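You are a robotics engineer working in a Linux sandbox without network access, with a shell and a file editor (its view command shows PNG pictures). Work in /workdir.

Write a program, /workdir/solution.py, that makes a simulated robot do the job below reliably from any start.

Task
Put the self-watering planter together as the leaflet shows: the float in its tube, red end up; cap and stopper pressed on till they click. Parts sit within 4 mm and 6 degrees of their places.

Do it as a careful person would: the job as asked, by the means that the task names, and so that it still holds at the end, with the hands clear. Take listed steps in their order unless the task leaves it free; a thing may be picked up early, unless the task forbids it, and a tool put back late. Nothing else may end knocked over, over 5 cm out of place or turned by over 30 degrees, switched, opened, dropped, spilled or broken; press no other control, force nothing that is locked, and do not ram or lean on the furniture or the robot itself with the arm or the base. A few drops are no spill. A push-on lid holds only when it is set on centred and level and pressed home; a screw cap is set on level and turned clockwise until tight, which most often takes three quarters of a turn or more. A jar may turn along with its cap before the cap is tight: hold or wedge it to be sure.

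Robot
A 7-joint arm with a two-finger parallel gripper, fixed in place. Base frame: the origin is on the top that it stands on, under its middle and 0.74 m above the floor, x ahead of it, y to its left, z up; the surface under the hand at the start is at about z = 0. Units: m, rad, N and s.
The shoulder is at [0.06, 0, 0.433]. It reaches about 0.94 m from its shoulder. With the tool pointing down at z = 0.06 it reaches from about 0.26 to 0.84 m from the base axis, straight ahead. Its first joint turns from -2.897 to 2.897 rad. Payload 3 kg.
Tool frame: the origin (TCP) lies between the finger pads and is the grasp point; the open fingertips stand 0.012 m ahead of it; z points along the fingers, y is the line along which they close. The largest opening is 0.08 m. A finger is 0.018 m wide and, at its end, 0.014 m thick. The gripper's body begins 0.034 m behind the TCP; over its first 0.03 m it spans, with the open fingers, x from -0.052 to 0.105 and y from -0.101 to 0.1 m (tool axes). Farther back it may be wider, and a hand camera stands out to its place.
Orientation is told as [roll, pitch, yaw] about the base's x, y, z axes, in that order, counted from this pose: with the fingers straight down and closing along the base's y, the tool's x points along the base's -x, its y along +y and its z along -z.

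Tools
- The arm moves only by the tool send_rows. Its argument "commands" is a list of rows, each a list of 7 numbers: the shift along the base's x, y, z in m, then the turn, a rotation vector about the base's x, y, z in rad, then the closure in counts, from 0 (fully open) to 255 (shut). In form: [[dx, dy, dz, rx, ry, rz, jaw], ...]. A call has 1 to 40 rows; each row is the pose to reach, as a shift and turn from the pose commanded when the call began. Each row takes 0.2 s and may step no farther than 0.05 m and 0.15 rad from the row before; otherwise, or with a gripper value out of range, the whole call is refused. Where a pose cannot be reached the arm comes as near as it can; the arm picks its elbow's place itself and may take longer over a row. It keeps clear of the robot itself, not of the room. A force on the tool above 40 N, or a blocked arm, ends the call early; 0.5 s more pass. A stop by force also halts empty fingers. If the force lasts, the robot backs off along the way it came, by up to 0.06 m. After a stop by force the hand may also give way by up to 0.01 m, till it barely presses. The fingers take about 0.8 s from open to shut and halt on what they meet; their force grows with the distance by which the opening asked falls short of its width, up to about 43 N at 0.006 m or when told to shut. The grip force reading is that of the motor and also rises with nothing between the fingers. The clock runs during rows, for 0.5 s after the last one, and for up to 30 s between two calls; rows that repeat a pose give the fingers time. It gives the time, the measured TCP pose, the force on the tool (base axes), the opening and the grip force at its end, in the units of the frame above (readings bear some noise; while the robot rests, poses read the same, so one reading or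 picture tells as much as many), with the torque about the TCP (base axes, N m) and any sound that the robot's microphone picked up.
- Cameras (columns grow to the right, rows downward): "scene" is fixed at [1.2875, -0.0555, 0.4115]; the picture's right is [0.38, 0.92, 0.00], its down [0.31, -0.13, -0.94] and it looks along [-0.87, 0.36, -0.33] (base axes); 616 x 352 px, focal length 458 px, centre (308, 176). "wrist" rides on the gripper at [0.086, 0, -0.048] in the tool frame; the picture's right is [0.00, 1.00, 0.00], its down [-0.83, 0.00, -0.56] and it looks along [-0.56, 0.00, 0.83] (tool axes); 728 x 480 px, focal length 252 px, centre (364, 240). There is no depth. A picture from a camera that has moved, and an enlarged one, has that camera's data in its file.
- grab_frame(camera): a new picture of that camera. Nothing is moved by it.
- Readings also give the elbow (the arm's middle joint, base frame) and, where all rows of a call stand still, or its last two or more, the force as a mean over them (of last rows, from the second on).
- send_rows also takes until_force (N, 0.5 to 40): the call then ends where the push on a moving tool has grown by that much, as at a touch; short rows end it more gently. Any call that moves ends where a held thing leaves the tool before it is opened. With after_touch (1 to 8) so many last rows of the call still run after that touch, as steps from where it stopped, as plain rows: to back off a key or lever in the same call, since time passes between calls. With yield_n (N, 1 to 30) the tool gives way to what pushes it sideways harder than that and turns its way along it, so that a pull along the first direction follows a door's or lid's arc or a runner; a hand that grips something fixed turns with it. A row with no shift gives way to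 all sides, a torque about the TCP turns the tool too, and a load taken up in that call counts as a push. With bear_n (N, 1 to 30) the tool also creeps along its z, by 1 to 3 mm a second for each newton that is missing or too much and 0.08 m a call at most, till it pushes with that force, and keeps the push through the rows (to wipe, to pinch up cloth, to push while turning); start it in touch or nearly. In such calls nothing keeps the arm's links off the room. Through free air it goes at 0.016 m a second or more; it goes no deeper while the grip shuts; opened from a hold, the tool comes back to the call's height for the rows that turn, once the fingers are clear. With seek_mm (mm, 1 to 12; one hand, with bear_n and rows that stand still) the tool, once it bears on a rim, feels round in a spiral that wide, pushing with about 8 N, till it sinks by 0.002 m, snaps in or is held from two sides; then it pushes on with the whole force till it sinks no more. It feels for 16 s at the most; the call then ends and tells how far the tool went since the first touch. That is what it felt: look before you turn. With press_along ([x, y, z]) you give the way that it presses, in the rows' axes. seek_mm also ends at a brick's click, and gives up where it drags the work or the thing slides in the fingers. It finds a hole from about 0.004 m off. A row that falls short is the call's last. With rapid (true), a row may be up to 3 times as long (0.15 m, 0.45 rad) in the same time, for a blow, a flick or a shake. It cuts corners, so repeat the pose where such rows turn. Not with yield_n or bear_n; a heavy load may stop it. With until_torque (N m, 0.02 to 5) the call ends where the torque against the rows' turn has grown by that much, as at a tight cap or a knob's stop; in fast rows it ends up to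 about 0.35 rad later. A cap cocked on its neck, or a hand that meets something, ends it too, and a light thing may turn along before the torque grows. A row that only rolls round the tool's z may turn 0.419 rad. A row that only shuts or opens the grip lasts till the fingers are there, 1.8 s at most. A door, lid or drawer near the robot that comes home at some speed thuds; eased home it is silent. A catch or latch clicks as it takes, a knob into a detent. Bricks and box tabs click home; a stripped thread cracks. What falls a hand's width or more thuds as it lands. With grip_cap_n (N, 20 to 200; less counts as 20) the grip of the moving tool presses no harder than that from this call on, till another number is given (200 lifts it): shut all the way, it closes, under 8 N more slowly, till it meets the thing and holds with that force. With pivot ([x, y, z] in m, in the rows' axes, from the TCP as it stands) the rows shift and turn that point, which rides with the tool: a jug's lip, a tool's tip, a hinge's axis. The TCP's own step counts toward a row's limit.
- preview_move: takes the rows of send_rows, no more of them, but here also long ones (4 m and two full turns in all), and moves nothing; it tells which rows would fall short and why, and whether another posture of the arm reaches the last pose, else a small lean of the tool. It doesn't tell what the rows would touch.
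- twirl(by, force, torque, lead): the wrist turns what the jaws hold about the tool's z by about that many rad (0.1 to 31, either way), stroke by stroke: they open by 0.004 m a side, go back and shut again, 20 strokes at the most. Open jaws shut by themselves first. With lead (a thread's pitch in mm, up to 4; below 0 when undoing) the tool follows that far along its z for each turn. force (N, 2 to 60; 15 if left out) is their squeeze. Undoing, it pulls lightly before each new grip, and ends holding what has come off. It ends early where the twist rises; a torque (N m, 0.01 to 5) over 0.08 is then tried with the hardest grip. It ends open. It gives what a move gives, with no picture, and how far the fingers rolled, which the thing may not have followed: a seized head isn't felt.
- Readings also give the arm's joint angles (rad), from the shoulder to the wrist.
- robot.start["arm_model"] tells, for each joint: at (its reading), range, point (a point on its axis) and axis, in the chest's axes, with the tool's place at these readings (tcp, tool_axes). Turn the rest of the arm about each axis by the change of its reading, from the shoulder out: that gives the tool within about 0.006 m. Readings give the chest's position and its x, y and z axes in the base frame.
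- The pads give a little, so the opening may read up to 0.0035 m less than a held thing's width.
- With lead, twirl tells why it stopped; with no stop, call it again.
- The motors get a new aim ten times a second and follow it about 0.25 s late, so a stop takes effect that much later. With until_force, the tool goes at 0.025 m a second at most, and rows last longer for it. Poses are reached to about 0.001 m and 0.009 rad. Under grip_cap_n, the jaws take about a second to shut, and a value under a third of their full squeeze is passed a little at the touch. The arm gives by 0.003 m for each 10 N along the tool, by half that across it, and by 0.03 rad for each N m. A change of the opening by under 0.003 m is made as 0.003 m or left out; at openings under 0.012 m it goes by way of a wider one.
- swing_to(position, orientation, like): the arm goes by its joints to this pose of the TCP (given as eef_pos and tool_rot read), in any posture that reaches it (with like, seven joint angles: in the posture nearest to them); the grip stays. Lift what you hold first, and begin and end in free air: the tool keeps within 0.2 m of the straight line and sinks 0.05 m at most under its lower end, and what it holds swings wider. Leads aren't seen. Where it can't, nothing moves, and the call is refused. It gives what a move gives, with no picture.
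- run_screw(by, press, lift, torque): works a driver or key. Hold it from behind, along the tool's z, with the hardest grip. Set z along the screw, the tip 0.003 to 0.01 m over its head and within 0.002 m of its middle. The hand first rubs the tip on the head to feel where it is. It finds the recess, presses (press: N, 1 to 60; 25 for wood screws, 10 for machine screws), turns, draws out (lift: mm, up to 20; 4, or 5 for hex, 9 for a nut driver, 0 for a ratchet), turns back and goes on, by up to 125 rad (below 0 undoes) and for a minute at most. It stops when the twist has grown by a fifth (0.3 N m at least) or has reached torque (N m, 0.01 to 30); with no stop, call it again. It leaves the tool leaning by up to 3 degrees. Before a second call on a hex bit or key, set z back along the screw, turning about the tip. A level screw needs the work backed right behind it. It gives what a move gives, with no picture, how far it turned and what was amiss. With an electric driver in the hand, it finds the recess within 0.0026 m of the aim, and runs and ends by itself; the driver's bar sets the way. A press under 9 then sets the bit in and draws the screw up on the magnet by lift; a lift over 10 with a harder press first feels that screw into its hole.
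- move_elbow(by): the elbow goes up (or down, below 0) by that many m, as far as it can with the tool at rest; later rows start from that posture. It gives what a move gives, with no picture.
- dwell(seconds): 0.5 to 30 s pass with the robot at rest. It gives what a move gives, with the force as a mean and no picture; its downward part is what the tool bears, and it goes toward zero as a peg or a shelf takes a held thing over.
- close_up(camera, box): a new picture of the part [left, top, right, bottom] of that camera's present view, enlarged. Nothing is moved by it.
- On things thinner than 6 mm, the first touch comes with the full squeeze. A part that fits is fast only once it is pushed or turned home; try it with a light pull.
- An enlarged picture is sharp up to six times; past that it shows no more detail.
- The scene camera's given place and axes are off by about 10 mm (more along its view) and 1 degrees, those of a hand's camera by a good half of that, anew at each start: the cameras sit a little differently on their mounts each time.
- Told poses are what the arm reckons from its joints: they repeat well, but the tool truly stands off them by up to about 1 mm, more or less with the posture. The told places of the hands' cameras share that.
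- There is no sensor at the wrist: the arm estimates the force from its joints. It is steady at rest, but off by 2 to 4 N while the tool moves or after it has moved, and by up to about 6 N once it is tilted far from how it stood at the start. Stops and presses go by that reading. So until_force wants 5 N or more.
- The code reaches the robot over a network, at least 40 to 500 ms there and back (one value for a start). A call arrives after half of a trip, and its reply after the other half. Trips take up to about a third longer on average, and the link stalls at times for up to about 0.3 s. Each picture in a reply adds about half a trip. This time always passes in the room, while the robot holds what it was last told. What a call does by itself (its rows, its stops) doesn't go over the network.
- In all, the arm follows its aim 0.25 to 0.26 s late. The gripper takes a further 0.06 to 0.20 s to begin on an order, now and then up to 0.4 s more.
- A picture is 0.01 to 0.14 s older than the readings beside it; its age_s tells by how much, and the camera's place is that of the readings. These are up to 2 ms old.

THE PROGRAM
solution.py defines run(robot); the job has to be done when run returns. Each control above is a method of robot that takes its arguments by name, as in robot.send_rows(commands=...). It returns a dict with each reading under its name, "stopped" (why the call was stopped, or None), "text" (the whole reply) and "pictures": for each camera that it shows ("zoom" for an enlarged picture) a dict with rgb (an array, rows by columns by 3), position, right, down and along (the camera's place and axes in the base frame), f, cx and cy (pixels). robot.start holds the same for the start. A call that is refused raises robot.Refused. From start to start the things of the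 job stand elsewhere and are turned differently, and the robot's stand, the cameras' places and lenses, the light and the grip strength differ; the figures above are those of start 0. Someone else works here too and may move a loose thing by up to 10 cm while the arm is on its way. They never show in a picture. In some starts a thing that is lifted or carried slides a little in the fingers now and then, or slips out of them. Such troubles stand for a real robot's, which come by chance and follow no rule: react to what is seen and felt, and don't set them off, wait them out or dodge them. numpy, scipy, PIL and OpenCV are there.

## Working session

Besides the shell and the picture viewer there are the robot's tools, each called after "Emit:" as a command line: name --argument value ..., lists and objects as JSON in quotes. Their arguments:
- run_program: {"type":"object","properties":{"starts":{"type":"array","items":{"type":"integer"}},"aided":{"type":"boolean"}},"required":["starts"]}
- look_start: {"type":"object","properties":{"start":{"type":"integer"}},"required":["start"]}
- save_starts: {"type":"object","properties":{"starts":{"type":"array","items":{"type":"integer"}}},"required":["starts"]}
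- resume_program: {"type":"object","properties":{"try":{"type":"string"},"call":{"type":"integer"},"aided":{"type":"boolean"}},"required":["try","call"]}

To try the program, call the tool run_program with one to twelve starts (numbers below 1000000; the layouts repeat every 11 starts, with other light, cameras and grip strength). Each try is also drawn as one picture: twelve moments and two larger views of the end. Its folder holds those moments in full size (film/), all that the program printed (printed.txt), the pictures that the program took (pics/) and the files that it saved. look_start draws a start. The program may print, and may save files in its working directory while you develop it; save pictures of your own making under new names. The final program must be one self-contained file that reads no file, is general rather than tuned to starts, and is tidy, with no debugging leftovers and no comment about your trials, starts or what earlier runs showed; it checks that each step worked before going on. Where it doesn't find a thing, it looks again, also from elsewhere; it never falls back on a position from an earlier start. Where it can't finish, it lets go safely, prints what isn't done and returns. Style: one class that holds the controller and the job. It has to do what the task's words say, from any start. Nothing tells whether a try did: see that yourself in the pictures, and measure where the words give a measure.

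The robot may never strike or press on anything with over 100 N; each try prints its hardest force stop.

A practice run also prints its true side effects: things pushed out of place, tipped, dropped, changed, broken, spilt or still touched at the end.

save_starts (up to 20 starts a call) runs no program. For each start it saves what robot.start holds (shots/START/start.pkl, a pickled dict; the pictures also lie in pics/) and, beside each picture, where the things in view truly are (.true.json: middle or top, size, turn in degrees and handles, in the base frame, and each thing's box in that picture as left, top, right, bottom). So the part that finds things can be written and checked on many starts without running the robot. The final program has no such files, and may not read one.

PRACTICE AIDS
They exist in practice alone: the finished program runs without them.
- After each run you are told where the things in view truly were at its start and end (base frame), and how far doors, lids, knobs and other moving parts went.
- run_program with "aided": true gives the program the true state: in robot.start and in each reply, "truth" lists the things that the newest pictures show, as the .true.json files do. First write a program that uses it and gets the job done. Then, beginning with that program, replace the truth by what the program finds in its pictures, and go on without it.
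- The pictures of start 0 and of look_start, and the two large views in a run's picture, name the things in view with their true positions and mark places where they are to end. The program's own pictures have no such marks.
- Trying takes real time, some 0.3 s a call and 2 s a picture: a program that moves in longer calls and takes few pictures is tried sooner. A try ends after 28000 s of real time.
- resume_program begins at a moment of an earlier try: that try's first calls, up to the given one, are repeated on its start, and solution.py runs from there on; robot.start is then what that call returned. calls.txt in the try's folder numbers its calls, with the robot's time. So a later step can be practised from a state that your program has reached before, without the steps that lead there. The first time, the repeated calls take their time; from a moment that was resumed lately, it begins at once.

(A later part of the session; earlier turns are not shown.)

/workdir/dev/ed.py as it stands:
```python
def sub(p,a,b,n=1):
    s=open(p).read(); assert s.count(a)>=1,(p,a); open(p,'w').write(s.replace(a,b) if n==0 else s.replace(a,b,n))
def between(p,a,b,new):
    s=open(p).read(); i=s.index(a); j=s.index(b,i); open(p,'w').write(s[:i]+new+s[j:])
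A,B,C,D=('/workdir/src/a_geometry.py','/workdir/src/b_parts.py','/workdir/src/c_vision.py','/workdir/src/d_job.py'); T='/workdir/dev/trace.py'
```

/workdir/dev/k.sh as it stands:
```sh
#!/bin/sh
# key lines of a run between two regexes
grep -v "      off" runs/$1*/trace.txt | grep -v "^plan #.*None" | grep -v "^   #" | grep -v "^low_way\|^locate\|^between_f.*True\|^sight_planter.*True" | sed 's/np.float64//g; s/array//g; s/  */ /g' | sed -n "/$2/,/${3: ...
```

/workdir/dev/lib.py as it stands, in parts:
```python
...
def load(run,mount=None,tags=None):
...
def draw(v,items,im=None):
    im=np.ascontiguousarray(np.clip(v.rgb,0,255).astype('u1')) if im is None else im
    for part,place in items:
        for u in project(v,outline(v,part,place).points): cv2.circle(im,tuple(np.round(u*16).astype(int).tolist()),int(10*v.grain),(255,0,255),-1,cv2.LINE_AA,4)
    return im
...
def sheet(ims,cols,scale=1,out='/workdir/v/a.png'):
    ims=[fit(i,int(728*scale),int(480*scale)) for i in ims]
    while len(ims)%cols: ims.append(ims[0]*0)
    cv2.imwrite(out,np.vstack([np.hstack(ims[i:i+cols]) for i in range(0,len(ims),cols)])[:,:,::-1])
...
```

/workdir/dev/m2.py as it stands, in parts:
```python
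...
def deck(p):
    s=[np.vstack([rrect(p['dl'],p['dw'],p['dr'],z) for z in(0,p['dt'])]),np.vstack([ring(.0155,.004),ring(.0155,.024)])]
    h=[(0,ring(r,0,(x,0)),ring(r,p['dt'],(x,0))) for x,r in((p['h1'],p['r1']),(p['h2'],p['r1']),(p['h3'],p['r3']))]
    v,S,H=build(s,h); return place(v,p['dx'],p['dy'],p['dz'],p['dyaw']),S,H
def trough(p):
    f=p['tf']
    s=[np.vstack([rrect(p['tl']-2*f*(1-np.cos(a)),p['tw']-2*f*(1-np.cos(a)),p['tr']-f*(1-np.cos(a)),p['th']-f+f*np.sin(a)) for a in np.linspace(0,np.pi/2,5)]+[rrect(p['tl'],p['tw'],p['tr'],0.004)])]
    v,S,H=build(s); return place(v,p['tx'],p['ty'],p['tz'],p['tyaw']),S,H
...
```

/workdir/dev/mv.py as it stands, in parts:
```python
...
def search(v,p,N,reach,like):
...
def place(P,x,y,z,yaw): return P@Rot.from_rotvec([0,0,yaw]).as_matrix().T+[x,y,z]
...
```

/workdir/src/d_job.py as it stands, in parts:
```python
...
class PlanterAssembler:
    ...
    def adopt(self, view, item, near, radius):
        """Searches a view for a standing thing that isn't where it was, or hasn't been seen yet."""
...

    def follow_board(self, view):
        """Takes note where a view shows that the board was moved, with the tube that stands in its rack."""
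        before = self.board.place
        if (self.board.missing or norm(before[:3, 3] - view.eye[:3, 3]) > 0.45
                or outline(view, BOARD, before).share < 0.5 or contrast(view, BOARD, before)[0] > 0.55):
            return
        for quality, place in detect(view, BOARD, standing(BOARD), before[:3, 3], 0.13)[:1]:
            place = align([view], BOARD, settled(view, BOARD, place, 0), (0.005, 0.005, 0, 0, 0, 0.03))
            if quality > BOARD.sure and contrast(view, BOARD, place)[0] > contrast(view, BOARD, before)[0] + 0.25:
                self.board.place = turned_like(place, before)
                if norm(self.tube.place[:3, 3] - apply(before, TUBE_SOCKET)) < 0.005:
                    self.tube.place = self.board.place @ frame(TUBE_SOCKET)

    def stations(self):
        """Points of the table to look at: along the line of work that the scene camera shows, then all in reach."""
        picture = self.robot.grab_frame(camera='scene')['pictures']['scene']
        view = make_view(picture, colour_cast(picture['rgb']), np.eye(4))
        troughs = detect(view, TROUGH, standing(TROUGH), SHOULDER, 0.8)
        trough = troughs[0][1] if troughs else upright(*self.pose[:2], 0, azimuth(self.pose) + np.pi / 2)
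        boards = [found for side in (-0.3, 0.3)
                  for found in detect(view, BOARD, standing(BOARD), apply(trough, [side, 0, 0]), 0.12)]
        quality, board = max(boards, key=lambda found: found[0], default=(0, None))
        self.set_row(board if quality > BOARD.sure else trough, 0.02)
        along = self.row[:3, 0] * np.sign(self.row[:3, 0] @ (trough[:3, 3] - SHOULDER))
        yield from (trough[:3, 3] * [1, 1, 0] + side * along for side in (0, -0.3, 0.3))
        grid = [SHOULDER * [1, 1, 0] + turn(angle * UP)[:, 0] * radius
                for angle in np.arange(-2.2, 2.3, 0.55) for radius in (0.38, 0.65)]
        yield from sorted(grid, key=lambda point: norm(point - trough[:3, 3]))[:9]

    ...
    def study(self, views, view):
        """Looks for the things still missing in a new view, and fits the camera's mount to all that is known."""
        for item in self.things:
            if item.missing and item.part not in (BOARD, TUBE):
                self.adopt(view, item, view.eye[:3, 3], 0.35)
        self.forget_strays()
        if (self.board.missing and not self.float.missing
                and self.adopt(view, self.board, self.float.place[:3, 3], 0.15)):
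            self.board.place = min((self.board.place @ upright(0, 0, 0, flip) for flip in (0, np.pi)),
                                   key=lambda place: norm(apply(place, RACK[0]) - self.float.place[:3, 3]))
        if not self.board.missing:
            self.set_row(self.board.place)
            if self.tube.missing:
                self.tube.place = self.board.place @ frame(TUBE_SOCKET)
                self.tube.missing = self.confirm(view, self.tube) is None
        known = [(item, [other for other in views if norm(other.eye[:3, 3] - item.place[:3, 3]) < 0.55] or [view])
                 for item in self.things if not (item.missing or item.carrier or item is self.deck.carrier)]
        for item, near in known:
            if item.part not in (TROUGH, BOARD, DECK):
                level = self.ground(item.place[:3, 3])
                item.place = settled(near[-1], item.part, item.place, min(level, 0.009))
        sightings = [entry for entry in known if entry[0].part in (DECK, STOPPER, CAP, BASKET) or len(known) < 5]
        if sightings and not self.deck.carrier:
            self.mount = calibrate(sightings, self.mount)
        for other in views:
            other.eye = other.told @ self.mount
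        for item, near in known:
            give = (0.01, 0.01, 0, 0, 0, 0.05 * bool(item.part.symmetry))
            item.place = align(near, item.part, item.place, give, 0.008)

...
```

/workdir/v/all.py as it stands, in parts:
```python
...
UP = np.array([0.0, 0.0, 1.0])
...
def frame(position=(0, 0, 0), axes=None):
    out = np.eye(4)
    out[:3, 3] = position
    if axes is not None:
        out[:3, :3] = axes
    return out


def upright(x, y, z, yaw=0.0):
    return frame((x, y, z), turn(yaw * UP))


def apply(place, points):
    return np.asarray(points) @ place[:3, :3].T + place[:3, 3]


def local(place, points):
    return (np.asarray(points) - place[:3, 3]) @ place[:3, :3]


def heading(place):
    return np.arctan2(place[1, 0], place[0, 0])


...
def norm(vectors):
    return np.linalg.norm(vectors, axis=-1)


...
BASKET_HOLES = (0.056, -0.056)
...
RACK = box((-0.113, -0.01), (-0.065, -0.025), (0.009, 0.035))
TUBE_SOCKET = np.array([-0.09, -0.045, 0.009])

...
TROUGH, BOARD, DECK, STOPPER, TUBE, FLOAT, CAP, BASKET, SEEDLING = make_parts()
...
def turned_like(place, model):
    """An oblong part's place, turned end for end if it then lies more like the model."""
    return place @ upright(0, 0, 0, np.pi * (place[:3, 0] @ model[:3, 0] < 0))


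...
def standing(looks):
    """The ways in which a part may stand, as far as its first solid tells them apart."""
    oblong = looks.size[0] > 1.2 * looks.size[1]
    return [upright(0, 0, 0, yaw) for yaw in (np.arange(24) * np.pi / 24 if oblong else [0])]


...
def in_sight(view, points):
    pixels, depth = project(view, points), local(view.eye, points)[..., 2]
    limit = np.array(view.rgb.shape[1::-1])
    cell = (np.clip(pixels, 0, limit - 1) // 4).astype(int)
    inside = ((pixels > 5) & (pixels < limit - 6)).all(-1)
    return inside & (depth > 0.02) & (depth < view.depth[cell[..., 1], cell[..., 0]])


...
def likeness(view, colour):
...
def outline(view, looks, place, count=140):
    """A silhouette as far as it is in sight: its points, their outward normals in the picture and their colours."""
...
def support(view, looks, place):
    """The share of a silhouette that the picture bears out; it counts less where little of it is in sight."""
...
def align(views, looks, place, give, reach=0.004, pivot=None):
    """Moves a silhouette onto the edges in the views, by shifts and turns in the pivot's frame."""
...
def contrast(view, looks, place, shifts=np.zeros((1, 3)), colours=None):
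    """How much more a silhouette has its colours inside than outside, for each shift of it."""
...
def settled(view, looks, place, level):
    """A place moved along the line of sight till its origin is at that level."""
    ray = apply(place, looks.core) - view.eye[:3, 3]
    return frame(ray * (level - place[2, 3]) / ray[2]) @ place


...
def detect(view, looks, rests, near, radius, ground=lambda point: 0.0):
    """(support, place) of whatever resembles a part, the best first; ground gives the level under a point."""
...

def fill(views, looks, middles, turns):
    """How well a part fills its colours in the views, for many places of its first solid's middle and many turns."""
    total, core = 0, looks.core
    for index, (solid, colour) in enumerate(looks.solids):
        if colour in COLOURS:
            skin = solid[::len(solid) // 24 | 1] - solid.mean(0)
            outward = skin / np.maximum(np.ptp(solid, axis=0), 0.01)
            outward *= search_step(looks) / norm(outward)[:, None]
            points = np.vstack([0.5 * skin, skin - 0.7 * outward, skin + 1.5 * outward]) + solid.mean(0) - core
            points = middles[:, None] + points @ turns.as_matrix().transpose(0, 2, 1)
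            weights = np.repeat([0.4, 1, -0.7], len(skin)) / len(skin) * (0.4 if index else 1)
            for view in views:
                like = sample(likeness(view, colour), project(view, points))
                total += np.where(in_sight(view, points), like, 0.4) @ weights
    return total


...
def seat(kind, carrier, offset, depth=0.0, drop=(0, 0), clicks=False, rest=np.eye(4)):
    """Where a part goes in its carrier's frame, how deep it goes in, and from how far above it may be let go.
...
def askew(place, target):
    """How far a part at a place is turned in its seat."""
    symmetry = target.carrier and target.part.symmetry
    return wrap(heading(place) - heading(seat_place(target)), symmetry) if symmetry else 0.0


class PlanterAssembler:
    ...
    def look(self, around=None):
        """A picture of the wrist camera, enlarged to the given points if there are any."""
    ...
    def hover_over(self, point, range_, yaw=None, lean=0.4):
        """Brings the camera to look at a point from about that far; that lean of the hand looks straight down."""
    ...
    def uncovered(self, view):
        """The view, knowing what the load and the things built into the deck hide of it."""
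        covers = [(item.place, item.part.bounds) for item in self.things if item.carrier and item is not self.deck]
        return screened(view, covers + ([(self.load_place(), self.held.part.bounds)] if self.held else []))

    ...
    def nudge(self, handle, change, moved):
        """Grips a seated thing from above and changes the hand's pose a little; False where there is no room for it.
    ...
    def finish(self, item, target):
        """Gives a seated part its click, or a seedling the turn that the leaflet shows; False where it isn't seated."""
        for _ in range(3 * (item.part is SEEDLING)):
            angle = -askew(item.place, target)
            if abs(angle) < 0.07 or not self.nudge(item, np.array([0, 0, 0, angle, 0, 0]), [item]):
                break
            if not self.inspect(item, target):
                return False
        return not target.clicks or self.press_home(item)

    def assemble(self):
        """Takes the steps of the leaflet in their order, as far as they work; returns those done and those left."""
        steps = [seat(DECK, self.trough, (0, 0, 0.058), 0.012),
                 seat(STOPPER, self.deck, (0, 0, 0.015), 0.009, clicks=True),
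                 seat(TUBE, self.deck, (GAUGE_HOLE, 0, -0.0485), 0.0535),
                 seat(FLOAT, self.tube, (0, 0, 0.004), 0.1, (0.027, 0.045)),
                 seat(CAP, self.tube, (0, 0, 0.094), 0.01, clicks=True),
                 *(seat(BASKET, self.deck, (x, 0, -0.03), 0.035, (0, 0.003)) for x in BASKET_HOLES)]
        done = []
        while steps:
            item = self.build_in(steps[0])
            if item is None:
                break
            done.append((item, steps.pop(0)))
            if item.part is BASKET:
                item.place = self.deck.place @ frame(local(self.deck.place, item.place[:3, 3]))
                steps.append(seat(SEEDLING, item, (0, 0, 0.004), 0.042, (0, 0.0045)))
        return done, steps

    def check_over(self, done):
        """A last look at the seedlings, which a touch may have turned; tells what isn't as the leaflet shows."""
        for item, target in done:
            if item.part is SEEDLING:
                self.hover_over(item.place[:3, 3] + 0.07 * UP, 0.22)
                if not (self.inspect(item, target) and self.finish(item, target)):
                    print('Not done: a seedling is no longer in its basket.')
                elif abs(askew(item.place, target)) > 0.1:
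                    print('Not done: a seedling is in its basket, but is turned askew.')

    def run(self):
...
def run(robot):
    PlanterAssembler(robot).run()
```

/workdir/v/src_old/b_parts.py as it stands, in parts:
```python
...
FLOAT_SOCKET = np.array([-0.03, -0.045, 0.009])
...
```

```bash
cd /workdir; cat > /tmp/e.py <<'E'
exec(open('dev/ed.py').read())
sub(D,'''        """Gives a seated part its click, or a seedling the turn that the leaflet shows; False where it isn't seated."""
        for _ in range(3 * (item.part is SEEDLING)):
            angle = -askew(item.place, target)
            if abs(angle) < 0.07 or not self.nudge(item, np.array([0, 0, 0, angle, 0, 0]), [item]):
                break
''','''        """Gives a seated part its click, or a seedling its exact place and turn; False where it isn't seated.

        The play of deck, basket and plug adds up, so a seedling is centred by the trough.
        """
        for _ in range(3 * (item.part is SEEDLING)):
            change = np.r_[(self.trough.place @ target.offset - item.place)[:2, 3], 0, -askew(item.place, target), 0, 0]
            if abs(change[3]) < 0.07 and norm(change[:2]) < 0.003 or not self.nudge(item, change, [item]):
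                break
''')
sub(D,'''                 *(seat(BASKET, self.deck, (x, 0, -0.03), 0.035, (0, 0.003)) for x in BASKET_HOLES)]
''','''                 *(seat(BASKET, self.deck, (x, 0, -0.03), 0.035, (0, 0.003)) for x in BASKET_HOLES),
                 *(seat(SEEDLING, self.deck, (x, 0, -0.026), 0.042, (0, 0.0045)) for x in BASKET_HOLES)]
''')
sub(D,'''            if item.part is BASKET:
                item.place = self.deck.place @ frame(local(self.deck.place, item.place[:3, 3]))
                steps.append(seat(SEEDLING, item, (0, 0, 0.004), 0.042, (0, 0.0045)))
''','')
sub(D,'''                self.hover_over(item.place[:3, 3] + 0.07 * UP, 0.22)
                if not''','''                if self.hover_over(item.place[:3, 3] + 0.07 * UP, 0.22):
                    view = self.uncovered(self.look())
                    self.trough.place = align([view], TROUGH, self.trough.place, (0.003, 0.003, 0, 0, 0, 0.02))
                if not''')
sub(D,"which a touch may have turned;","which a touch may have shifted;")
E
python3 /tmp/e.py; W=170 N=90 dev/k.sh 073_start255 "study" "STEP.*float"; grep -n "^locate" runs/073_start255*/trace.txt
```

```text
study #7 2.1s [4.7, 1.5, -5.3, 'stopper', 'cap', 'float', 'board', 'tube', 'seedling', 'seedling']
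study #12 1.1s [3.9, 1.8, -5.6, 'stopper', 'cap', 'float', 'board', 'tube', 'seedling', 'seedling']
study #20 1.5s [3.0, 2.7, -5.9, 'float', 'board', 'tube']
study #24 1.2s [3.9, 1.5, -5.4, 'float', 'board', 'tube']
study #27 1.8s [4.0, 1.6, -5.6, 'tube']
study #32 1.6s [3.8, 1.4, -5.7, 'tube']
study #35 1.7s [3.8, 1.4, -5.8, 'tube']
study #42 1.8s [3.8, 1.4, -5.8, 'tube']
study #47 2.0s [3.7, 1.3, -6.0, 'tube']
study #55 2.3s [3.7, 1.3, -6.0, 'tube']
study #60 2.5s [3.5, 1.2, -5.9, 'tube']
study #65 2.5s [3.7, 1.1, -6.2, 'tube']
study #73 3.1s [3.7, 1.1, -6.3, 'tube']
study #78 2.9s [3.7, 1.1, -6.3, 'tube']
study #84 3.2s [3.4, 1.1, -6.1, 'tube']
survey #84 85.9s 
 trough@[0.423 0.296 0.035] err[-0.2 -1. -0. ] dyaw-0.1 tilt0.0/0
 deck@[0.12 0.291 0.012] err[-0.2 -0.1 -0.3] dyaw0.1 tilt0.0/0
 stopper@[0.835 0.235 0.021] err[-0.2 -0.4 -0.1] tilt0.0/0
 cap@[0.77 0.234 0.016] err[ 0.1 -0.5 0. ] tilt0.0/0
 float@[0.705 0.234 0.053] err[-0.2 -0.8 0. ] tilt0.0/0
 board@[0.787 0.28 0.018]
 tube@[0.697 0.235 0.061] err[52.2 -0.2 -0. ] tilt0.0/0
 basket@[0.634 0.314 0.023] err[-1.2 -0.6 -8.9] tilt0.0/0
 basket@[0.707 0.314 0.032] err[ 0. -0.7 -0.1] tilt0.0/0
 seedling@[0.838 0.315 0.056] err[-0.3 -0.4 0.2] dyaw-0.3 tilt0.0/0
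 seedling@[0.775 0.315 0.056] err[-0.1 -0.2 0.2] dyaw-0.1 tilt0.0/0
find_planter #91 2.6s (True, 'trough@[0.423 0.296 0.035] err[-0. -1.3 -0. ] dyaw-0.2 tilt0.0/0')
STEP #91 deck
plan #92 1.0s ('deck', (([ 0.12 , 0.291, 0.021, 3.745, -0.32 , 0. ]), (0.048), ([0., 0., 1.]), (2.43)))
refresh #95 0.2s (True, 'deck@[0.119 0.291 0.012] err[-1.1 0.3 -0.3] dyaw0.1 tilt0.0/0')
pick #100 10.5s (True, 'deck', '')
sight_load #103 0.3s ('deck@[0.423 0.297 0.108] err[0.9 0.8 0.9] dyaw0.1 tilt0.4/0', (0.66))
lower #107 0.0s (True, 'deck', ([0.7, 0.4, 1. ]), 0, ([ 3.91, -0.31, -0. ]))
insert #109 1.9s (True, 'deck')
inspect #110 0.1s (np.True_, 'deck@[0.422 0.295 0.071] err[-0.6 0.1 0.9] dyaw0.1 tilt0.0/0', ([-0.5, -0.6, 0.9]))
STEP #110 stopper
plan #111 4.9s ('stopper', (([ 0.835, 0.235, 0.034, 1.178, -0.42 , 0. ]), (0.049), ([0., 0., 1.]), (6.32)))
refresh #115 0.5s (True, 'stopper@[0.835 0.235 0.021] err[ 0.3 0. -0.1] tilt0.0/0')
pick #120 7.9s (True, 'stopper', '')
sight_load #124 0.2s ('stopper@[0.423 0.296 0.116] err[ 1. 1. -0.8] tilt3.4/1', (0.72))
lower #128 0.0s (True, 'stopper', ([-0.3, 0.3, -2.4]), 0, ([ 1.52, -0.48, 0. ]))
insert #130 3.3s (True, 'stopper')
inspect #131 0.1s (True, 'stopper@[0.423 0.296 0.086] err[0.7 1.1 1.9] tilt0.0/0', ([-0.3, 0.3, 0. ]))
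press_home #131 0.0s (True, True)
STEP #131 tube
find #288 142.5s (True, 'tube@[0.643 0.235 0.052] err[-2.3 0.1 -9. ] tilt0.0/0')
plan #289 1.0s ('tube', (([ 0.643, 0.235, 0.091, -1.178, 0. , 0. ]), (0.04), ([0., 0., 1.]), (0.96)))
refresh #292 0.4s (False, 'tube@[0.643 0.235 0.052] err[-2.3 0.1 -9. ] tilt0.0/0')
find #302 7.7s (True, 'tube@[0.645 0.235 0.061] err[ 0. -0.4 0. ] tilt0.0/0')
plan #303 0.8s ('tube', (([0.645, 0.235, 0.1 , 2.094, 0. , 0. ]), (0.04), ([0., 0., 1.]), (0.86)))
refresh #306 0.2s (True, 'tube@[0.645 0.235 0.061] err[ 0.2 -0. 0. ] tilt0.0/0')
pick #311 167.7s (True, 'tube', '')
sight_load #314 0.0s ('tube@[0.53 0.291 0.14 ] err[ 0.2 0.8 -0.6] tilt0.1/0', (0.93))
lower #316 0.0s (True, 'tube', ([-0.3, 0. , -0.8]), 0, ([ 2.04, -0. , 0. ]))
insert #318 1.4s (True, 'tube')
inspect #319 0.1s (True, 'tube@[0.53 0.29 0.062] err[-0.4 0.8 0.4] tilt0.0/0', ([-0.3, 0. , 0. ]))
STEP #319 float
189:locate 3 7 0.44 [0.643 0.235 0.052] 0
196:locate 3 9 0.35 [0.643 0.243 0.052] 0
205:locate 3 9 0.17 [0.882 0.295 0.024] 86
212:locate 3 10 0.19 [0.688 0.188 0.015] 86
219:locate 3 8 0.35 [0.854 0.458 0.052] 0
226:locate 3 3 0.35 [0.671 0.226 0.061] 0
233:locate 3 3 0.35 [0.581 0.301 0.015] 86
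240:locate 3 10 0.34 [0.581 0.306 0.015] 86
251:locate 3 5 0.21 [0.282 0.298 0.052] 0
263:locate 3 7 0.41 [0.22  0.498 0.015] 86
273:locate 3 3 0.16 [ 0.79  -0.157  0.015] 86
280:locate 3 8 0.19 [ 0.572 -0.143  0.015] 86
287:locate 3 4 0.18 [ 0.125 -0.14   0.052] 0
290:locate 1 2 0.32 [-0.031  0.524  0.015] 86
299:locate 3 12 0.3 [0.092 0.472 0.052] 0
309:locate 3 4 0.17 [-0.023 -0.114  0.015] 86
325:locate 3 6 0.89 [0.645 0.235 0.061] 0
445:locate 3 8 0.96 [0.635 0.315 0.032] 0
```

```bash
cd /workdir; grep -n "#2[0-9] \|#1[0-9] " runs/073_start255*/trace.txt | cut -c1-150 | head -30; cd dev; python3 - <<'E'
from lib import *
V=load('073_start255',tags=['c%d'%i for i in range(13,36)])
ims=[]
for k,v in V.items():
    B=upright(0.735,0.28,0,0); 
    P=v.e['places'][5][1]
    r=detect(v,BOARD,standing(BOARD),np.array([0.705,0.234,0]),0.15)
    print(k,[(round(q,2),p[:3,3].round(3).tolist(),round(heading(p),2)) for q,p in r],'true sup %.2f con %.2f share %.2f'%(support(v,BOARD,align([v],BOARD,B,(0.003,0.003,0,0,0,0.02))),contrast(v,BOARD,B)[0],outline(v,BOARD,B).share), 'wrong con %.2f sup %.2f'%(contrast(v,BOARD,upright(0.787,0.28,0,0))[0],support(v,BOARD,upright(0.787,0.28,0,0))))
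    if k in('c20','c24','c27','c32'):
        ims.append(draw(v,[(BOARD,upright(0.787,0.28,0,0))])); ims.append(np.repeat((likeness(v,'wood')*255).astype('u1')[...,None],3,2))
sheet(ims,4,0.6)
E
```

```text
10:   #11 t13 send_ [0.156 0.258 0.342] [-0.27  0.4  -0.  ] gap 0.08 G0 F [-0.2, 2.1, -0.5] q [ 0.7 -0.7  0.3  2.9  0.6  1.2  0.8]    
12:study #12 1.1s [3.9, 1.8, -5.6, 'stopper', 'cap', 'float', 'board', 'tube', 'seedling', 'seedling']
13:   #14 t18 send_ [ 0.335 -0.     0.342] [-1.48  0.4   0.  ] gap 0.08 G0 F [0.0, 1.2, 0.5] q [-0.1 -0.7 -0.1  3.   0.4  1.   1.1]    
15:   #15 t21 swing [0.48  0.    0.333] [0. 0. 0.] gap 0.08 G0 F [-1.8, -1.0, -0.1] q [ 0.  -0.2 -0.   2.6 -0.   0.8  0. ]    
16:   #17 t25 send_ [0.723 0.261 0.342] [-1.31  0.39 -0.  ] gap 0.08 G0 F [-0.9, -0.3, -0.2] q [0.2 0.6 0.1 1.5 0.4 1.1 1.4]    
18:   #19 t26 send_ [0.684 0.251 0.342] [-1.31  0.39  0.  ] gap 0.08 G0 F [0.5, 0.4, -0.5] q [0.2 0.5 0.1 1.7 0.4 1.  1.4]    
20:study #20 1.5s [3.0, 2.7, -5.9, 'float', 'board', 'tube']
21:   #22 t37 send_ [0.669 0.335 0.223] [ 1.42  0.41 -0.  ] gap 0.08 G0 F [-0.4, -0.4, 1.9] q [ 0.4  0.9  0.3  1.2 -0.5  1.4 -0.6]    
23:   #23 t40 send_ [0.663 0.364 0.222] [2.35 0.39 0.  ] gap 0.08 G0 F [-0.3, 0.4, 0.7] q [ 0.3  0.8  0.4  1.6 -0.8  1.  -1.2]    
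25:study #24 1.2s [3.9, 1.5, -5.4, 'float', 'board', 'tube']
26:   #26 t46 send_ [0.647 0.305 0.223] [-2.88  0.4   0.  ] gap 0.08 G0 F [0.0, -0.1, 1.1] q [-0.1  0.6  0.5  2.  -1.   0.4 -2.2]    
28:study #27 1.8s [4.0, 1.6, -5.6, 'tube']
29:   #29 t53 send_ [0.331 0.229 0.342] [ 2.61  0.4  -0.  ] gap 0.08 G0 F [-1.4, 0.8, 1.6] q [ 0.2 -0.7  0.8  2.9  0.1  0.7 -1.8]    
c18 [(np.float64(0.66), [0.739, 0.285, 0.013], np.float64(0.0)), (np.float64(0.45), [0.787, 0.285, 0.014], np.float64(0.0)), (np.float64(0.38), [0.645, 0.285, 0.013], np.float64(0.0)), (np.float64(0.36), [0.681, 0.231, 0.002], np.float64(1.57)), (np.float64(0.36), [0.845, 0.285, 0.013], np.float64(0.0))] true sup 0.49 con 0.74 share 1.00 wrong con 0.44 sup 0.23
c20 [(np.float64(0.54), [0.736, 0.283, 0.006], np.float64(-0.01)), (np.float64(0.42), [0.686, 0.285, 0.013], np.float64(-0.01)), (np.float64(0.4), [0.794, 0.284, 0.013], np.float64(-0.01)), (np.float64(0.33), [0.682, 0.338, 0.005], np.float64(1.56)), (np.float64(0.3), [0.626, 0.285, 0.011], np.float64(-0.01))] true sup 0.56 con 0.84 share 1.00 wrong con 0.44 sup 0.24
c24 [(np.float64(0.58), [0.732, 0.28, 0.009], np.float64(-0.0)), (np.float64(0.53), [0.788, 0.28, 0.009], np.float64(-0.0)), (np.float64(0.46), [0.847, 0.28, 0.009], np.float64(0.0)), (np.float64(0.39), [0.793, 0.227, -0.005], np.float64(1.57)), (np.float64(0.38), [0.661, 0.28, 0.01], np.float64(-0.0))] true sup 0.49 con 0.69 share 0.96 wrong con 0.55 sup 0.12
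c27 [(np.float64(0.54), [0.787, 0.283, 0.005], np.float64(-0.0)), (np.float64(0.53), [0.846, 0.282, 0.006], np.float64(-0.0)), (np.float64(0.53), [0.733, 0.282, 0.002], np.float64(-0.02)), (np.float64(0.45), [0.688, 0.283, 0.006], np.float64(-0.0)), (np.float64(0.3), [0.68, 0.228, 0.001], np.float64(1.56))] true sup 0.39 con 0.74 share 1.00 wrong con 0.64 sup 0.30
c30 [(np.float64(0.67), [0.735, 0.279, 0.002], np.float64(-0.0)), (np.float64(0.49), [0.68, 0.224, 0.002], np.float64(1.57)), (np.float64(0.38), [0.681, 0.334, -0.001], np.float64(1.57)), (np.float64(0.34), [0.675, 0.279, 0.002], np.float64(-0.01)), (np.float64(0.25), [0.681, 0.175, -0.0], np.float64(1.57))] true sup 0.65 con 0.67 share 0.49 wrong con 0.26 sup 0.21
c32 [(np.float64(0.69), [0.729, 0.28, 0.014], np.float64(-0.0)), (np.float64(0.6), [0.683, 0.231, -0.004], np.float64(1.57)), (np.float64(0.49), [0.683, 0.28, 0.013], np.float64(0.0)), (np.float64(0.38), [0.679, 0.334, 0.004], np.float64(1.57)), (np.float64(0.19), [0.735, 0.221, 0.001], np.float64(-0.0))] true sup 0.54 con 0.75 share 0.49 wrong con 0.34 sup 0.12
c35 [(np.float64(0.5), [0.733, 0.282, 0.004], np.float64(-0.01)), (np.float64(0.48), [0.688, 0.282, 0.008], np.float64(-0.0)), (np.float64(0.39), [0.62, 0.282, 0.008], np.float64(0.0)), (np.float64(0.29), [0.673, 0.332, -0.012], np.float64(1.57)), (np.float64(0.25), [0.674, 0.232, -0.01], np.float64(1.56))] true sup 0.45 con 0.72 share 1.00 wrong con 0.39 sup 0.25
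```

View /workdir/v/a.png

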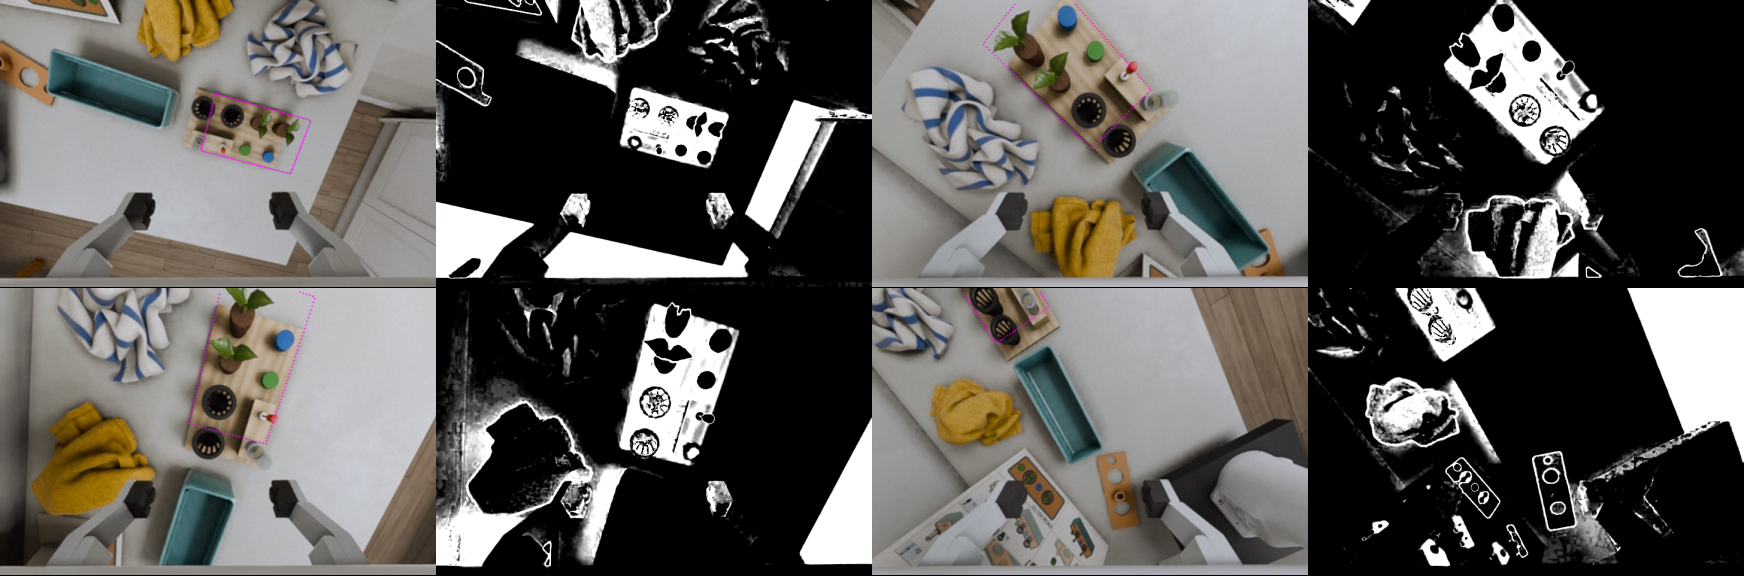

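```bash
cd /workdir/dev; cat > t84.py <<'E'
from lib import *
import re
for d in sorted(glob.glob('/workdir/runs/07[03]*')+glob.glob('/workdir/runs/04[67]*')):
    tr=open(d+'/trace.txt').read(); run=os.path.basename(d)
    m=re.search(r"survey #(\d+)",tr)
    if not m: continue
    n=int(m.group(1))
    V=load(run,tags=['c%d'%i for i in range(n+1)]); vs=list(V.values())
    mount=vs[-1].e['mount']
    tb=[t for v in vs for t in v.truth if t['name']=='seedling board']; tf=[t for v in vs for t in v.truth if t['name']=='gauge float']
    B=upright(*tb[-1]['centre'][:2],0,np.radians(tb[-1]['yaw'])); F=np.r_[tf[-1]['centre'][:2],0]
    s=run[-3:]+' n%d float%s'%(n,(local(B,F)[:2]*1e3).round())
    for i,v in enumerate(vs):
        if norm(v.eye[:3,3]-F)>0.5 or not in_sight(v,F+0.09*UP): continue
        views=vs[:i+1]
        for w in views: w.eye=w.told@v.e['mount']
        C=[(q,settled(v,BOARD,p,0)) for q,p in detect(v,BOARD,standing(BOARD),F,0.15)]
        if not C: continue
        near=[w for w in views if norm(w.eye[:3,3]-F)<0.55 and in_sight(w,F+0.09*UP)]
        R=[(np.mean([contrast(w,BOARD,p)[0] for w in near]),q,norm(p[:2,3]-B[:2,3])<0.012) for q,p in C]
        good=max([r for r in R if r[2]],default=(0,0)); bad=[r for r in R if not r[2]] or [(0,0)]
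        s+=' | %.2f/%.2f (%.2f/%.2f)'%(good[0],max(r[0] for r in bad),good[1],max(r[1] for r in bad))
        if s.count('|')>3: break
    print(s,flush=True)
E
python3 t84.py
```

```text
211 n27 float[-30. -45.] | 0.74/0.41 (0.54/0.45) | 0.79/0.36 (0.54/0.39) | 0.80/0.39 (0.51/0.33) | 0.78/0.37 (0.59/0.49)
212 n24 float[-30. -45.] | 0.69/0.44 (0.63/0.47) | 0.79/0.41 (0.57/0.41) | 0.81/0.48 (0.59/0.42) | 0.80/0.51 (0.56/0.52)
213 n24 float[-30. -45.] | 0.96/0.68 (0.95/0.67) | 0.95/0.67 (0.89/0.66) | 0.68/0.39 (0.72/0.44) | 0.73/0.43 (0.76/0.44)
214 n24 float[-30. -45.] | 0.88/0.45 (0.74/0.43) | 0.87/0.46 (0.74/0.44) | 0.86/0.47 (0.70/0.50) | 0.84/0.48 (0.69/0.49)
215 n27 float[-30. -45.] | 0.81/0.43 (0.57/0.39) | 0.83/0.41 (0.56/0.29) | 0.71/0.42 (0.61/0.37) | 0.76/0.44 (0.54/0.48)
216 n23 float[-30. -45.] | 0.87/0.52 (0.69/0.36) | 0.88/0.52 (0.71/0.39) | 0.81/0.48 (0.59/0.37) | 0.85/0.52 (0.59/0.50)
217 n24 float[-30. -45.] | 0.87/0.48 (0.51/0.45) | 0.88/0.49 (0.58/0.42) | 0.85/0.52 (0.56/0.43) | 0.83/0.52 (0.65/0.45)
218 n27 float[-30. -45.] | 0.87/0.48 (0.76/0.46) | 0.89/0.50 (0.81/0.46) | 0.87/0.50 (0.72/0.50) | 0.86/0.51 (0.72/0.53)
219 n27 float[-30. -45.] | 0.88/0.45 (0.67/0.39) | 0.88/0.45 (0.69/0.41) | 0.86/0.50 (0.71/0.46) | 0.85/0.51 (0.66/0.47)
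220 n27 float[-30. -45.] | 0.80/0.50 (0.81/0.49) | 0.82/0.51 (0.86/0.51) | 0.80/0.47 (0.79/0.50) | 0.80/0.49 (0.76/0.51)
221 n23 float[-30. -45.] | 0.85/0.49 (0.81/0.51) | 0.85/0.49 (0.77/0.45) | 0.85/0.52 (0.71/0.49) | 0.84/0.54 (0.75/0.52)
216 n23 float[-30. -45.] | 0.85/0.52 (0.69/0.44) | 0.86/0.49 (0.67/0.34) | 0.82/0.48 (0.52/0.41) | 0.84/0.52 (0.63/0.50)
221 n23 float[-30. -45.] | 0.85/0.51 (0.76/0.47) | 0.85/0.52 (0.76/0.44) | 0.85/0.52 (0.79/0.47) | 0.84/0.54 (0.71/0.47)
222 n24 float[-30. -45.] | 0.76/0.46 (0.63/0.45) | 0.79/0.45 (0.71/0.43) | 0.77/0.47 (0.66/0.46) | 0.77/0.38 (0.68/0.50)
223 n19 float[-30. -45.] | 0.74/0.54 (0.74/0.44) | 0.76/0.50 (0.74/0.47) | 0.73/0.37 (0.71/0.42) | 0.73/0.36 (0.75/0.51)
224 n19 float[-30. -45.] | 0.73/0.45 (0.67/0.41) | 0.71/0.44 (0.66/0.37) | 0.61/0.35 (0.56/0.35) | 0.72/0.48 (0.66/0.58)
225 n27 float[-30. -45.] | 0.81/0.47 (0.69/0.47) | 0.86/0.45 (0.74/0.43) | 0.85/0.49 (0.65/0.46) | 0.85/0.51 (0.72/0.53)
226 n19 float[-30. -45.] | 0.69/0.45 (0.58/0.52) | 0.78/0.49 (0.68/0.52)
227 n26 float[-30. -45.] | 0.74/0.42 (0.59/0.39) | 0.73/0.43 (0.71/0.40) | 0.71/0.38 (0.62/0.45) | 0.70/0.37 (0.55/0.45)
228 n24 float[-30. -45.] | 0.73/0.43 (0.51/0.41) | 0.75/0.41 (0.51/0.44) | 0.73/0.46 (0.57/0.47) | 0.74/0.38 (0.61/0.46)
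229 n27 float[-30. -45.] | 0.78/0.44 (0.55/0.36) | 0.79/0.42 (0.63/0.39) | 0.78/0.44 (0.71/0.40) | 0.78/0.46 (0.74/0.47)
242 n24 float[-30. -45.] | 0.76/0.49 (0.80/0.48) | 0.80/0.47 (0.81/0.46) | 0.78/0.48 (0.71/0.48) | 0.78/0.50 (0.78/0.58)
243 n23 float[-30. -45.] | 0.85/0.49 (0.81/0.49) | 0.86/0.49 (0.75/0.45) | 0.83/0.44 (0.69/0.48) | 0.82/0.46 (0.75/0.51)
244 n24 float[-30. -45.] | 0.72/0.44 (0.65/0.45) | 0.75/0.41 (0.74/0.46) | 0.73/0.37 (0.61/0.44) | 0.71/0.40 (0.59/0.47)
245 n24 float[-30. -45.] | 0.77/0.43 (0.83/0.47) | 0.82/0.45 (0.74/0.50) | 0.82/0.46 (0.79/0.48) | 0.82/0.47 (0.74/0.48)
246 n24 float[-30. -45.] | 0.80/0.50 (0.56/0.39) | 0.80/0.42 (0.58/0.34) | 0.74/0.42 (0.56/0.40) | 0.76/0.43 (0.52/0.47)
247 n27 float[-30. -45.] | 0.82/0.42 (0.81/0.47) | 0.81/0.42 (0.80/0.41) | 0.79/0.42 (0.74/0.46) | 0.79/0.42 (0.75/0.51)
248 n23 float[-30. -45.] | 0.81/0.42 (0.70/0.44) | 0.82/0.43 (0.76/0.46) | 0.78/0.36 (0.62/0.42) | 0.76/0.42 (0.64/0.48)
249 n26 float[-30. -45.] | 0.88/0.45 (0.71/0.41) | 0.89/0.47 (0.55/0.38) | 0.87/0.41 (0.65/0.40) | 0.86/0.52 (0.52/0.49)
250 n24 float[-30. -45.] | 0.66/0.48 (0.65/0.49) | 0.72/0.44 (0.59/0.47) | 0.72/0.37 (0.74/0.36) | 0.69/0.45 (0.64/0.48)
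251 n27 float[-30. -45.] | 0.72/0.48 (0.66/0.44) | 0.73/0.41 (0.76/0.36) | 0.75/0.41 (0.66/0.34) | 0.73/0.42 (0.64/0.48)
252 n24 float[-30. -45.] | 0.68/0.38 (0.57/0.37) | 0.72/0.41 (0.59/0.37) | 0.75/0.43 (0.56/0.48) | 0.76/0.42 (0.56/0.47)
253 n24 float[-30. -45.] | 0.70/0.41 (0.69/0.49) | 0.73/0.44 (0.71/0.46) | 0.74/0.46 (0.64/0.46) | 0.73/0.47 (0.65/0.45)
254 n23 float[-30. -45.] | 0.87/0.49 (0.76/0.41) | 0.86/0.49 (0.72/0.42) | 0.83/0.51 (0.71/0.49) | 0.85/0.53 (0.67/0.54)
255 n84 float[-30. -45.] | 0.63/0.40 (0.66/0.46) | 0.79/0.41 (0.54/0.44) | 0.45/0.24 (0.56/0.51) | 0.77/0.48 (0.54/0.55)
256 n24 float[-30. -45.] | 0.87/0.47 (0.64/0.39) | 0.88/0.45 (0.63/0.38) | 0.83/0.46 (0.62/0.41) | 0.83/0.49 (0.60/0.45)
257 n24 float[-30. -45.] | 0.97/0.74 (1.00/0.69) | 0.97/0.71 (0.97/0.73) | 0.91/0.59 (0.81/0.51) | 0.89/0.56 (0.80/0.46)
258 n24 float[-30. -45.] | 0.79/0.44 (0.54/0.47) | 0.80/0.45 (0.54/0.49) | 0.81/0.47 (0.66/0.44) | 0.80/0.49 (0.62/0.53)
259 n50 float[-30. -45.] | 0.66/0.35 (0.49/0.39) | 0.69/0.36 (0.58/0.34) | 0.67/0.40 (0.47/0.45) | 0.66/0.38 (0.49/0.45)
260 n23 float[-30. -45.] | 0.00/0.52 (0.00/0.43) | 0.81/0.49 (0.61/0.39) | 0.81/0.51 (0.69/0.36) | 0.83/0.52 (0.62/0.46)
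261 n24 float[-30. -45.] | 0.76/0.45 (0.69/0.42) | 0.66/0.45 (0.57/0.38) | 0.67/0.38 (0.66/0.35) | 0.32/0.21 (0.61/0.35)
262 n19 float[-30. -45.] | 0.00/0.36 (0.00/0.45) | 0.64/0.51 (0.56/0.52) | 0.54/0.35 (0.57/0.33)
263 n24 float[-30. -45.] | 0.73/0.40 (0.66/0.46) | 0.72/0.39 (0.61/0.39) | 0.73/0.39 (0.58/0.39) | 0.70/0.40 (0.55/0.47)
```

```bash
cd /workdir; cat > /tmp/e.py <<'E'
exec(open('dev/ed.py').read())
between(D,'''    def follow_board(self, view):''','''    def stations(self):''','''    def find_board(self, views):
        """Finds the board under the float, as it best suits all views of it with the float in its socket."""
        foot = self.float.place[:3, 3]
        near = [view for view in views if norm(view.eye[:3, 3] - foot) < 0.55 and in_sight(view, foot + 0.09 * UP)]
        places = [place @ upright(0, 0, 0, flip)
                  for view in near[-2:] for place in board_places(view, foot) for flip in (0, np.pi)]
        merits = [np.mean([contrast(view, BOARD, place)[0] for view in near])
                  - 3 * norm((apply(place, FLOAT_SOCKET) - foot)[:2]) for place in places]
        if max(merits, default=0) > 0.5:
            self.board.place, self.board.missing = places[np.argmax(merits)], False

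    def follow_board(self, view):
        """Takes note where a view shows that the board was moved, with the tube that stands in its rack."""
        before = self.board.place
        if (self.board.missing or norm(before[:3, 3] - view.eye[:3, 3]) > 0.45
                or outline(view, BOARD, before).share < 0.5 or contrast(view, BOARD, before)[0] > 0.55):
            return
        place = max([before, *board_places(view, before[:3, 3])], key=lambda option: contrast(view, BOARD, option)[0])
        if contrast(view, BOARD, place)[0] > max(0.55, contrast(view, BOARD, before)[0] + 0.25):
            self.board.place = turned_like(place, before)
            if norm(self.tube.place[:3, 3] - apply(before, TUBE_SOCKET)) < 0.005:
                self.tube.place = self.board.place @ frame(TUBE_SOCKET)

''')
sub(D,'''        if (self.board.missing and not self.float.missing
                and self.adopt(view, self.board, self.float.place[:3, 3], 0.15)):
            self.board.place = min((self.board.place @ upright(0, 0, 0, flip) for flip in (0, np.pi)),
                                   key=lambda place: norm(apply(place, RACK[0]) - self.float.place[:3, 3]))
''','''        if self.tube.missing and not self.float.missing:
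            self.find_board(views)
''')
sub(B,"TUBE_SOCKET = np.array([-0.09, -0.045, 0.009])","TUBE_SOCKET, FLOAT_SOCKET = np.array([[-0.09, -0.045, 0.009], [-0.03, -0.045, 0.009]])")
sub(C,'''def fill(views, looks, middles, turns):''','''def board_places(view, near):
    """The places of the board that a view suggests. Its pale edges fit in many, so its colour has to decide."""
    return [align([view], BOARD, settled(view, BOARD, place, 0), (0.005, 0.005, 0, 0, 0, 0.03))
            for _, place in detect(view, BOARD, standing(BOARD), near, 0.15)]


def fill(views, looks, middles, turns):''')
E
cat dev/ed.py; python3 /tmp/e.py; grep -n "def follow_board" -B3 -A16 src/d_job.py | tail -12; grep -n "def stations" src/d_job.py; ./mk.sh; awk 'length>120' src/*.py; grep -l "follow_board\|board.*moved" runs/*/printed.txt | head; grep -h "seedling board" -r runs/*/*.txt | head -3
```

```text
def sub(p,a,b,n=1):
    s=open(p).read(); assert s.count(a)>=1,(p,a); open(p,'w').write(s.replace(a,b) if n==0 else s.replace(a,b,n))
def between(p,a,b,new):
    s=open(p).read(); i=s.index(a); j=s.index(b,i); open(p,'w').write(s[:i]+new+s[j:])
A,B,C,D=('/workdir/src/a_geometry.py','/workdir/src/b_parts.py','/workdir/src/c_vision.py','/workdir/src/d_job.py'); T='/workdir/dev/trace.py'
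605-            return
606-        place = max([before, *board_places(view, before[:3, 3])], key=lambda option: contrast(view, BOARD, option)[0])
607-        if contrast(view, BOARD, place)[0] > max(0.55, contrast(view, BOARD, before)[0] + 0.25):
608-            self.board.place = turned_like(place, before)
609-            if norm(self.tube.place[:3, 3] - apply(before, TUBE_SOCKET)) < 0.005:
610-                self.tube.place = self.board.place @ frame(TUBE_SOCKET)
611-
612-    def stations(self):
613-        """Points of the table to look at: along the line of work that the scene camera shows, then all in reach."""
614-        picture = self.robot.grab_frame(camera='scene')['pictures']['scene']
615-        view = make_view(picture, colour_cast(picture['rgb']), np.eye(4))
616-        troughs = detect(view, TROUGH, standing(TROUGH), SHOULDER, 0.8)
612:    def stations(self):
2334 solution.py
[{'name': 'planter trough', 'centre': [0.443, 0.282, 0.035], 'size': [0.27, 0.1, 0.07], 'yaw': 2.0, 'tilt': 0, 'foot_top_z': [0.0, 0.07]}, {'name': 'planter deck', 'centre': [0.131, 0.299, 0.012], 'size': [0.256, 0.086, 0.024], 'yaw': 24.0, 'tilt': 0, 'foot_top_z': [0.0, 0.024]}, {'name': 'gauge tube', 'centre': [0.645, 0.235, 0.061], 'size': [0.031, 0.029, 0.104], 'yaw': 0.0, 'tilt': 0, 'foot_top_z': [0.009, 0.113]}, {'name': 'gauge float', 'centre': [0.705, 0.235, 0.053], 'size': [0.014, 0.014, 0.088], 'yaw': 0.0, 'tilt': 0, 'foot_top_z': [0.009, 0.097]}, {'name': 'net basket', 'centre': [0.635, 0.315, 0.032], 'size': [0.058, 0.058, 0.046], 'yaw': 0.0, 'tilt': 0, 'foot_top_z': [0.009, 0.055]}, {'name': 'seedling plug', 'centre': [0.775, 0.315, 0.056], 'size': [0.037, 0.068, 0.095], 'yaw': 0.0, 'tilt': 0, 'foot_top_z': [0.009, 0.104]}, {'name': 'net basket', 'centre': [0.707, 0.315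, 0.032], 'size': [0.058, 0.058, 0.046], 'yaw': 0.0, 'tilt': 0, 'foot_top_z': [0.009, 0.055]}, {'name': 'seedling plug', 'centre': [0.838, 0.315, 0.056], 'size': [0.037, 0.068, 0.095], 'yaw': 0.0, 'tilt': 0, 'foot_top_z': [0.009, 0.104]}, {'name': 'filler stopper', 'centre': [0.835, 0.235, 0.021], 'size': [0.031, 0.031, 0.024], 'yaw': 0.0, 'tilt': 0, 'foot_top_z': [0.009, 0.033]}, {'name': 'gauge cap', 'centre': [0.77, 0.235, 0.016], 'size': [0.03, 0.03, 0.014], 'yaw': 0.0, 'tilt': 0, 'foot_top_z': [0.009, 0.023]}, {'name': 'seedling board', 'centre': [0.735, 0.28, 0.018], 'size': [0.27, 0.16, 0.035], 'yaw': 0.0, 'tilt': 0, 'foot_top_z': [0.0, 0.035]}]
```

```bash
cd /workdir; W=170 N=30 dev/k.sh 073_start260 "STEP.*deck" "STEP.*stopper"; grep -n "between_f" runs/073_start260*/trace.txt | head -4; cd dev; python3 - <<'E'
from lib import *
import re
tr=open(glob.glob('/workdir/runs/073_start260*/trace.txt')[0]).read()
calls=re.findall(r"between_fingers #(\d+)",tr)[:3]
V=load('073_start260',tags=['c'+c for c in calls]); ims=[]
for k,v in V.items():
    P=v.e['places'][1][1]
    p=align([v],DECK,P,(0.002,0.002,0,0,0,0.02),0.003)
    print(k,(p-P)[:3,3]*1e3,contrast(v,DECK,p)[0],support(v,DECK,p),outline(v,DECK,p).share)
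    ims+=[draw(v,[(DECK,p)]),np.repeat((likeness(v,'clay')*255).astype('u1')[...,None],3,2)]
sheet(ims,2,0.7)
E
```

```text
STEP #30 deck
plan #31 0.7s ('deck', (([ 0.007, 0.274, 0.02 , 4.448, -0.12 , 0. ]), (0.048), ([0., 0., 1.]), (2.2)))
refresh #35 0.8s (True, 'deck@[-0.019 0.229 0.012] err[ 0.5 2.8 -0. ] dyaw0.3 tilt0.0/0')
plan #36 2.1s ('deck', (([-0.019, 0.229, 0.022, 1.567, 0.68 , 0. ]), (0.048), ([0.002, 0.629, 0.778]), (3.36)))
refresh #40 0.2s (True, 'deck@[-0.022 0.223 0.012] err[-0.9 0.4 -0. ] dyaw0.3 tilt0.0/0')
between_fingers #43 0.1s (False, 'deck@[-0.022 0.223 0.012] err[-0.9 0.4 -0. ] dyaw0.3 tilt0.0/0')
find #56 5.1s (True, 'deck@[-0.022 0.223 0.012] err[-0.8 0.4 0.4] dyaw0.4 tilt0.0/0')
plan #57 2.3s ('deck', (([-0.022, 0.223, 0.023, 1.569, 0.68 , -0. ]), (0.048), ([0.001, 0.629, 0.778]), (4.77)))
refresh #61 0.2s (True, 'deck@[-0.022 0.224 0.012] err[-0.9 1.2 0.4] dyaw0.2 tilt0.0/0')
between_fingers #64 0.1s (False, 'deck@[-0.022 0.224 0.012] err[-0.9 1.2 0.4] dyaw0.2 tilt0.0/0')
find #77 5.7s (True, 'deck@[-0.022 0.224 0.013] err[-0.7 1.3 0.9] dyaw0.3 tilt0.0/0')
plan #78 2.3s ('deck', (([-0.022, 0.224, 0.023, 1.567, 0.68 , -0. ]), (0.048), ([0.002, 0.629, 0.778]), (6.2)))
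refresh #82 0.2s (True, 'deck@[-0.022 0.224 0.013] err[-0.9 1.2 0.9] dyaw0.2 tilt0.0/0')
pick #86 46.6s (True, 'deck', '')
sight_load #89 0.1s ('deck@[0.302 0.265 0.107] err[-1.1 1.5 0.8] dyaw0.5 tilt0.3/0', (0.98))
lower #91 0.0s (True, 'deck', ([-0.4, 0.6, 0.7]), 0, ([1.22, 0.68, 0. ]))
insert #93 1.2s (True, 'deck')
inspect #94 0.1s (np.True_, 'deck@[0.303 0.266 0.071] err[-0. 1.7 0.7] dyaw0.3 tilt0.0/0', ([0.2, 0.2, 0.7]))
STEP #94 stopper
64:between_fingers #43 0.1s (False, 'deck@[-0.022  0.223  0.012] err[-0.9  0.4 -0. ] dyaw0.3 tilt0.0/0')
93:between_fingers #64 0.1s (False, 'deck@[-0.022  0.224  0.012] err[-0.9  1.2  0.4] dyaw0.2 tilt0.0/0')
153:between_fingers #101 0.1s (np.True_, 'stopper@[0.735 0.238 0.021] err[-0.1  3.1 -0. ] tilt0.0/0')
192:between_fingers #122 0.1s (np.True_, 'tube@[0.545 0.238 0.061] err[0.  3.1 0. ] tilt0.0/0')
c43 [0. 0. 0.] 0.0 0.0 0.0
c64 [0. 0. 0.] 0.0 0.0 0.0
c101 [0. 0. 0.] 0.0 0.0 0.0
```

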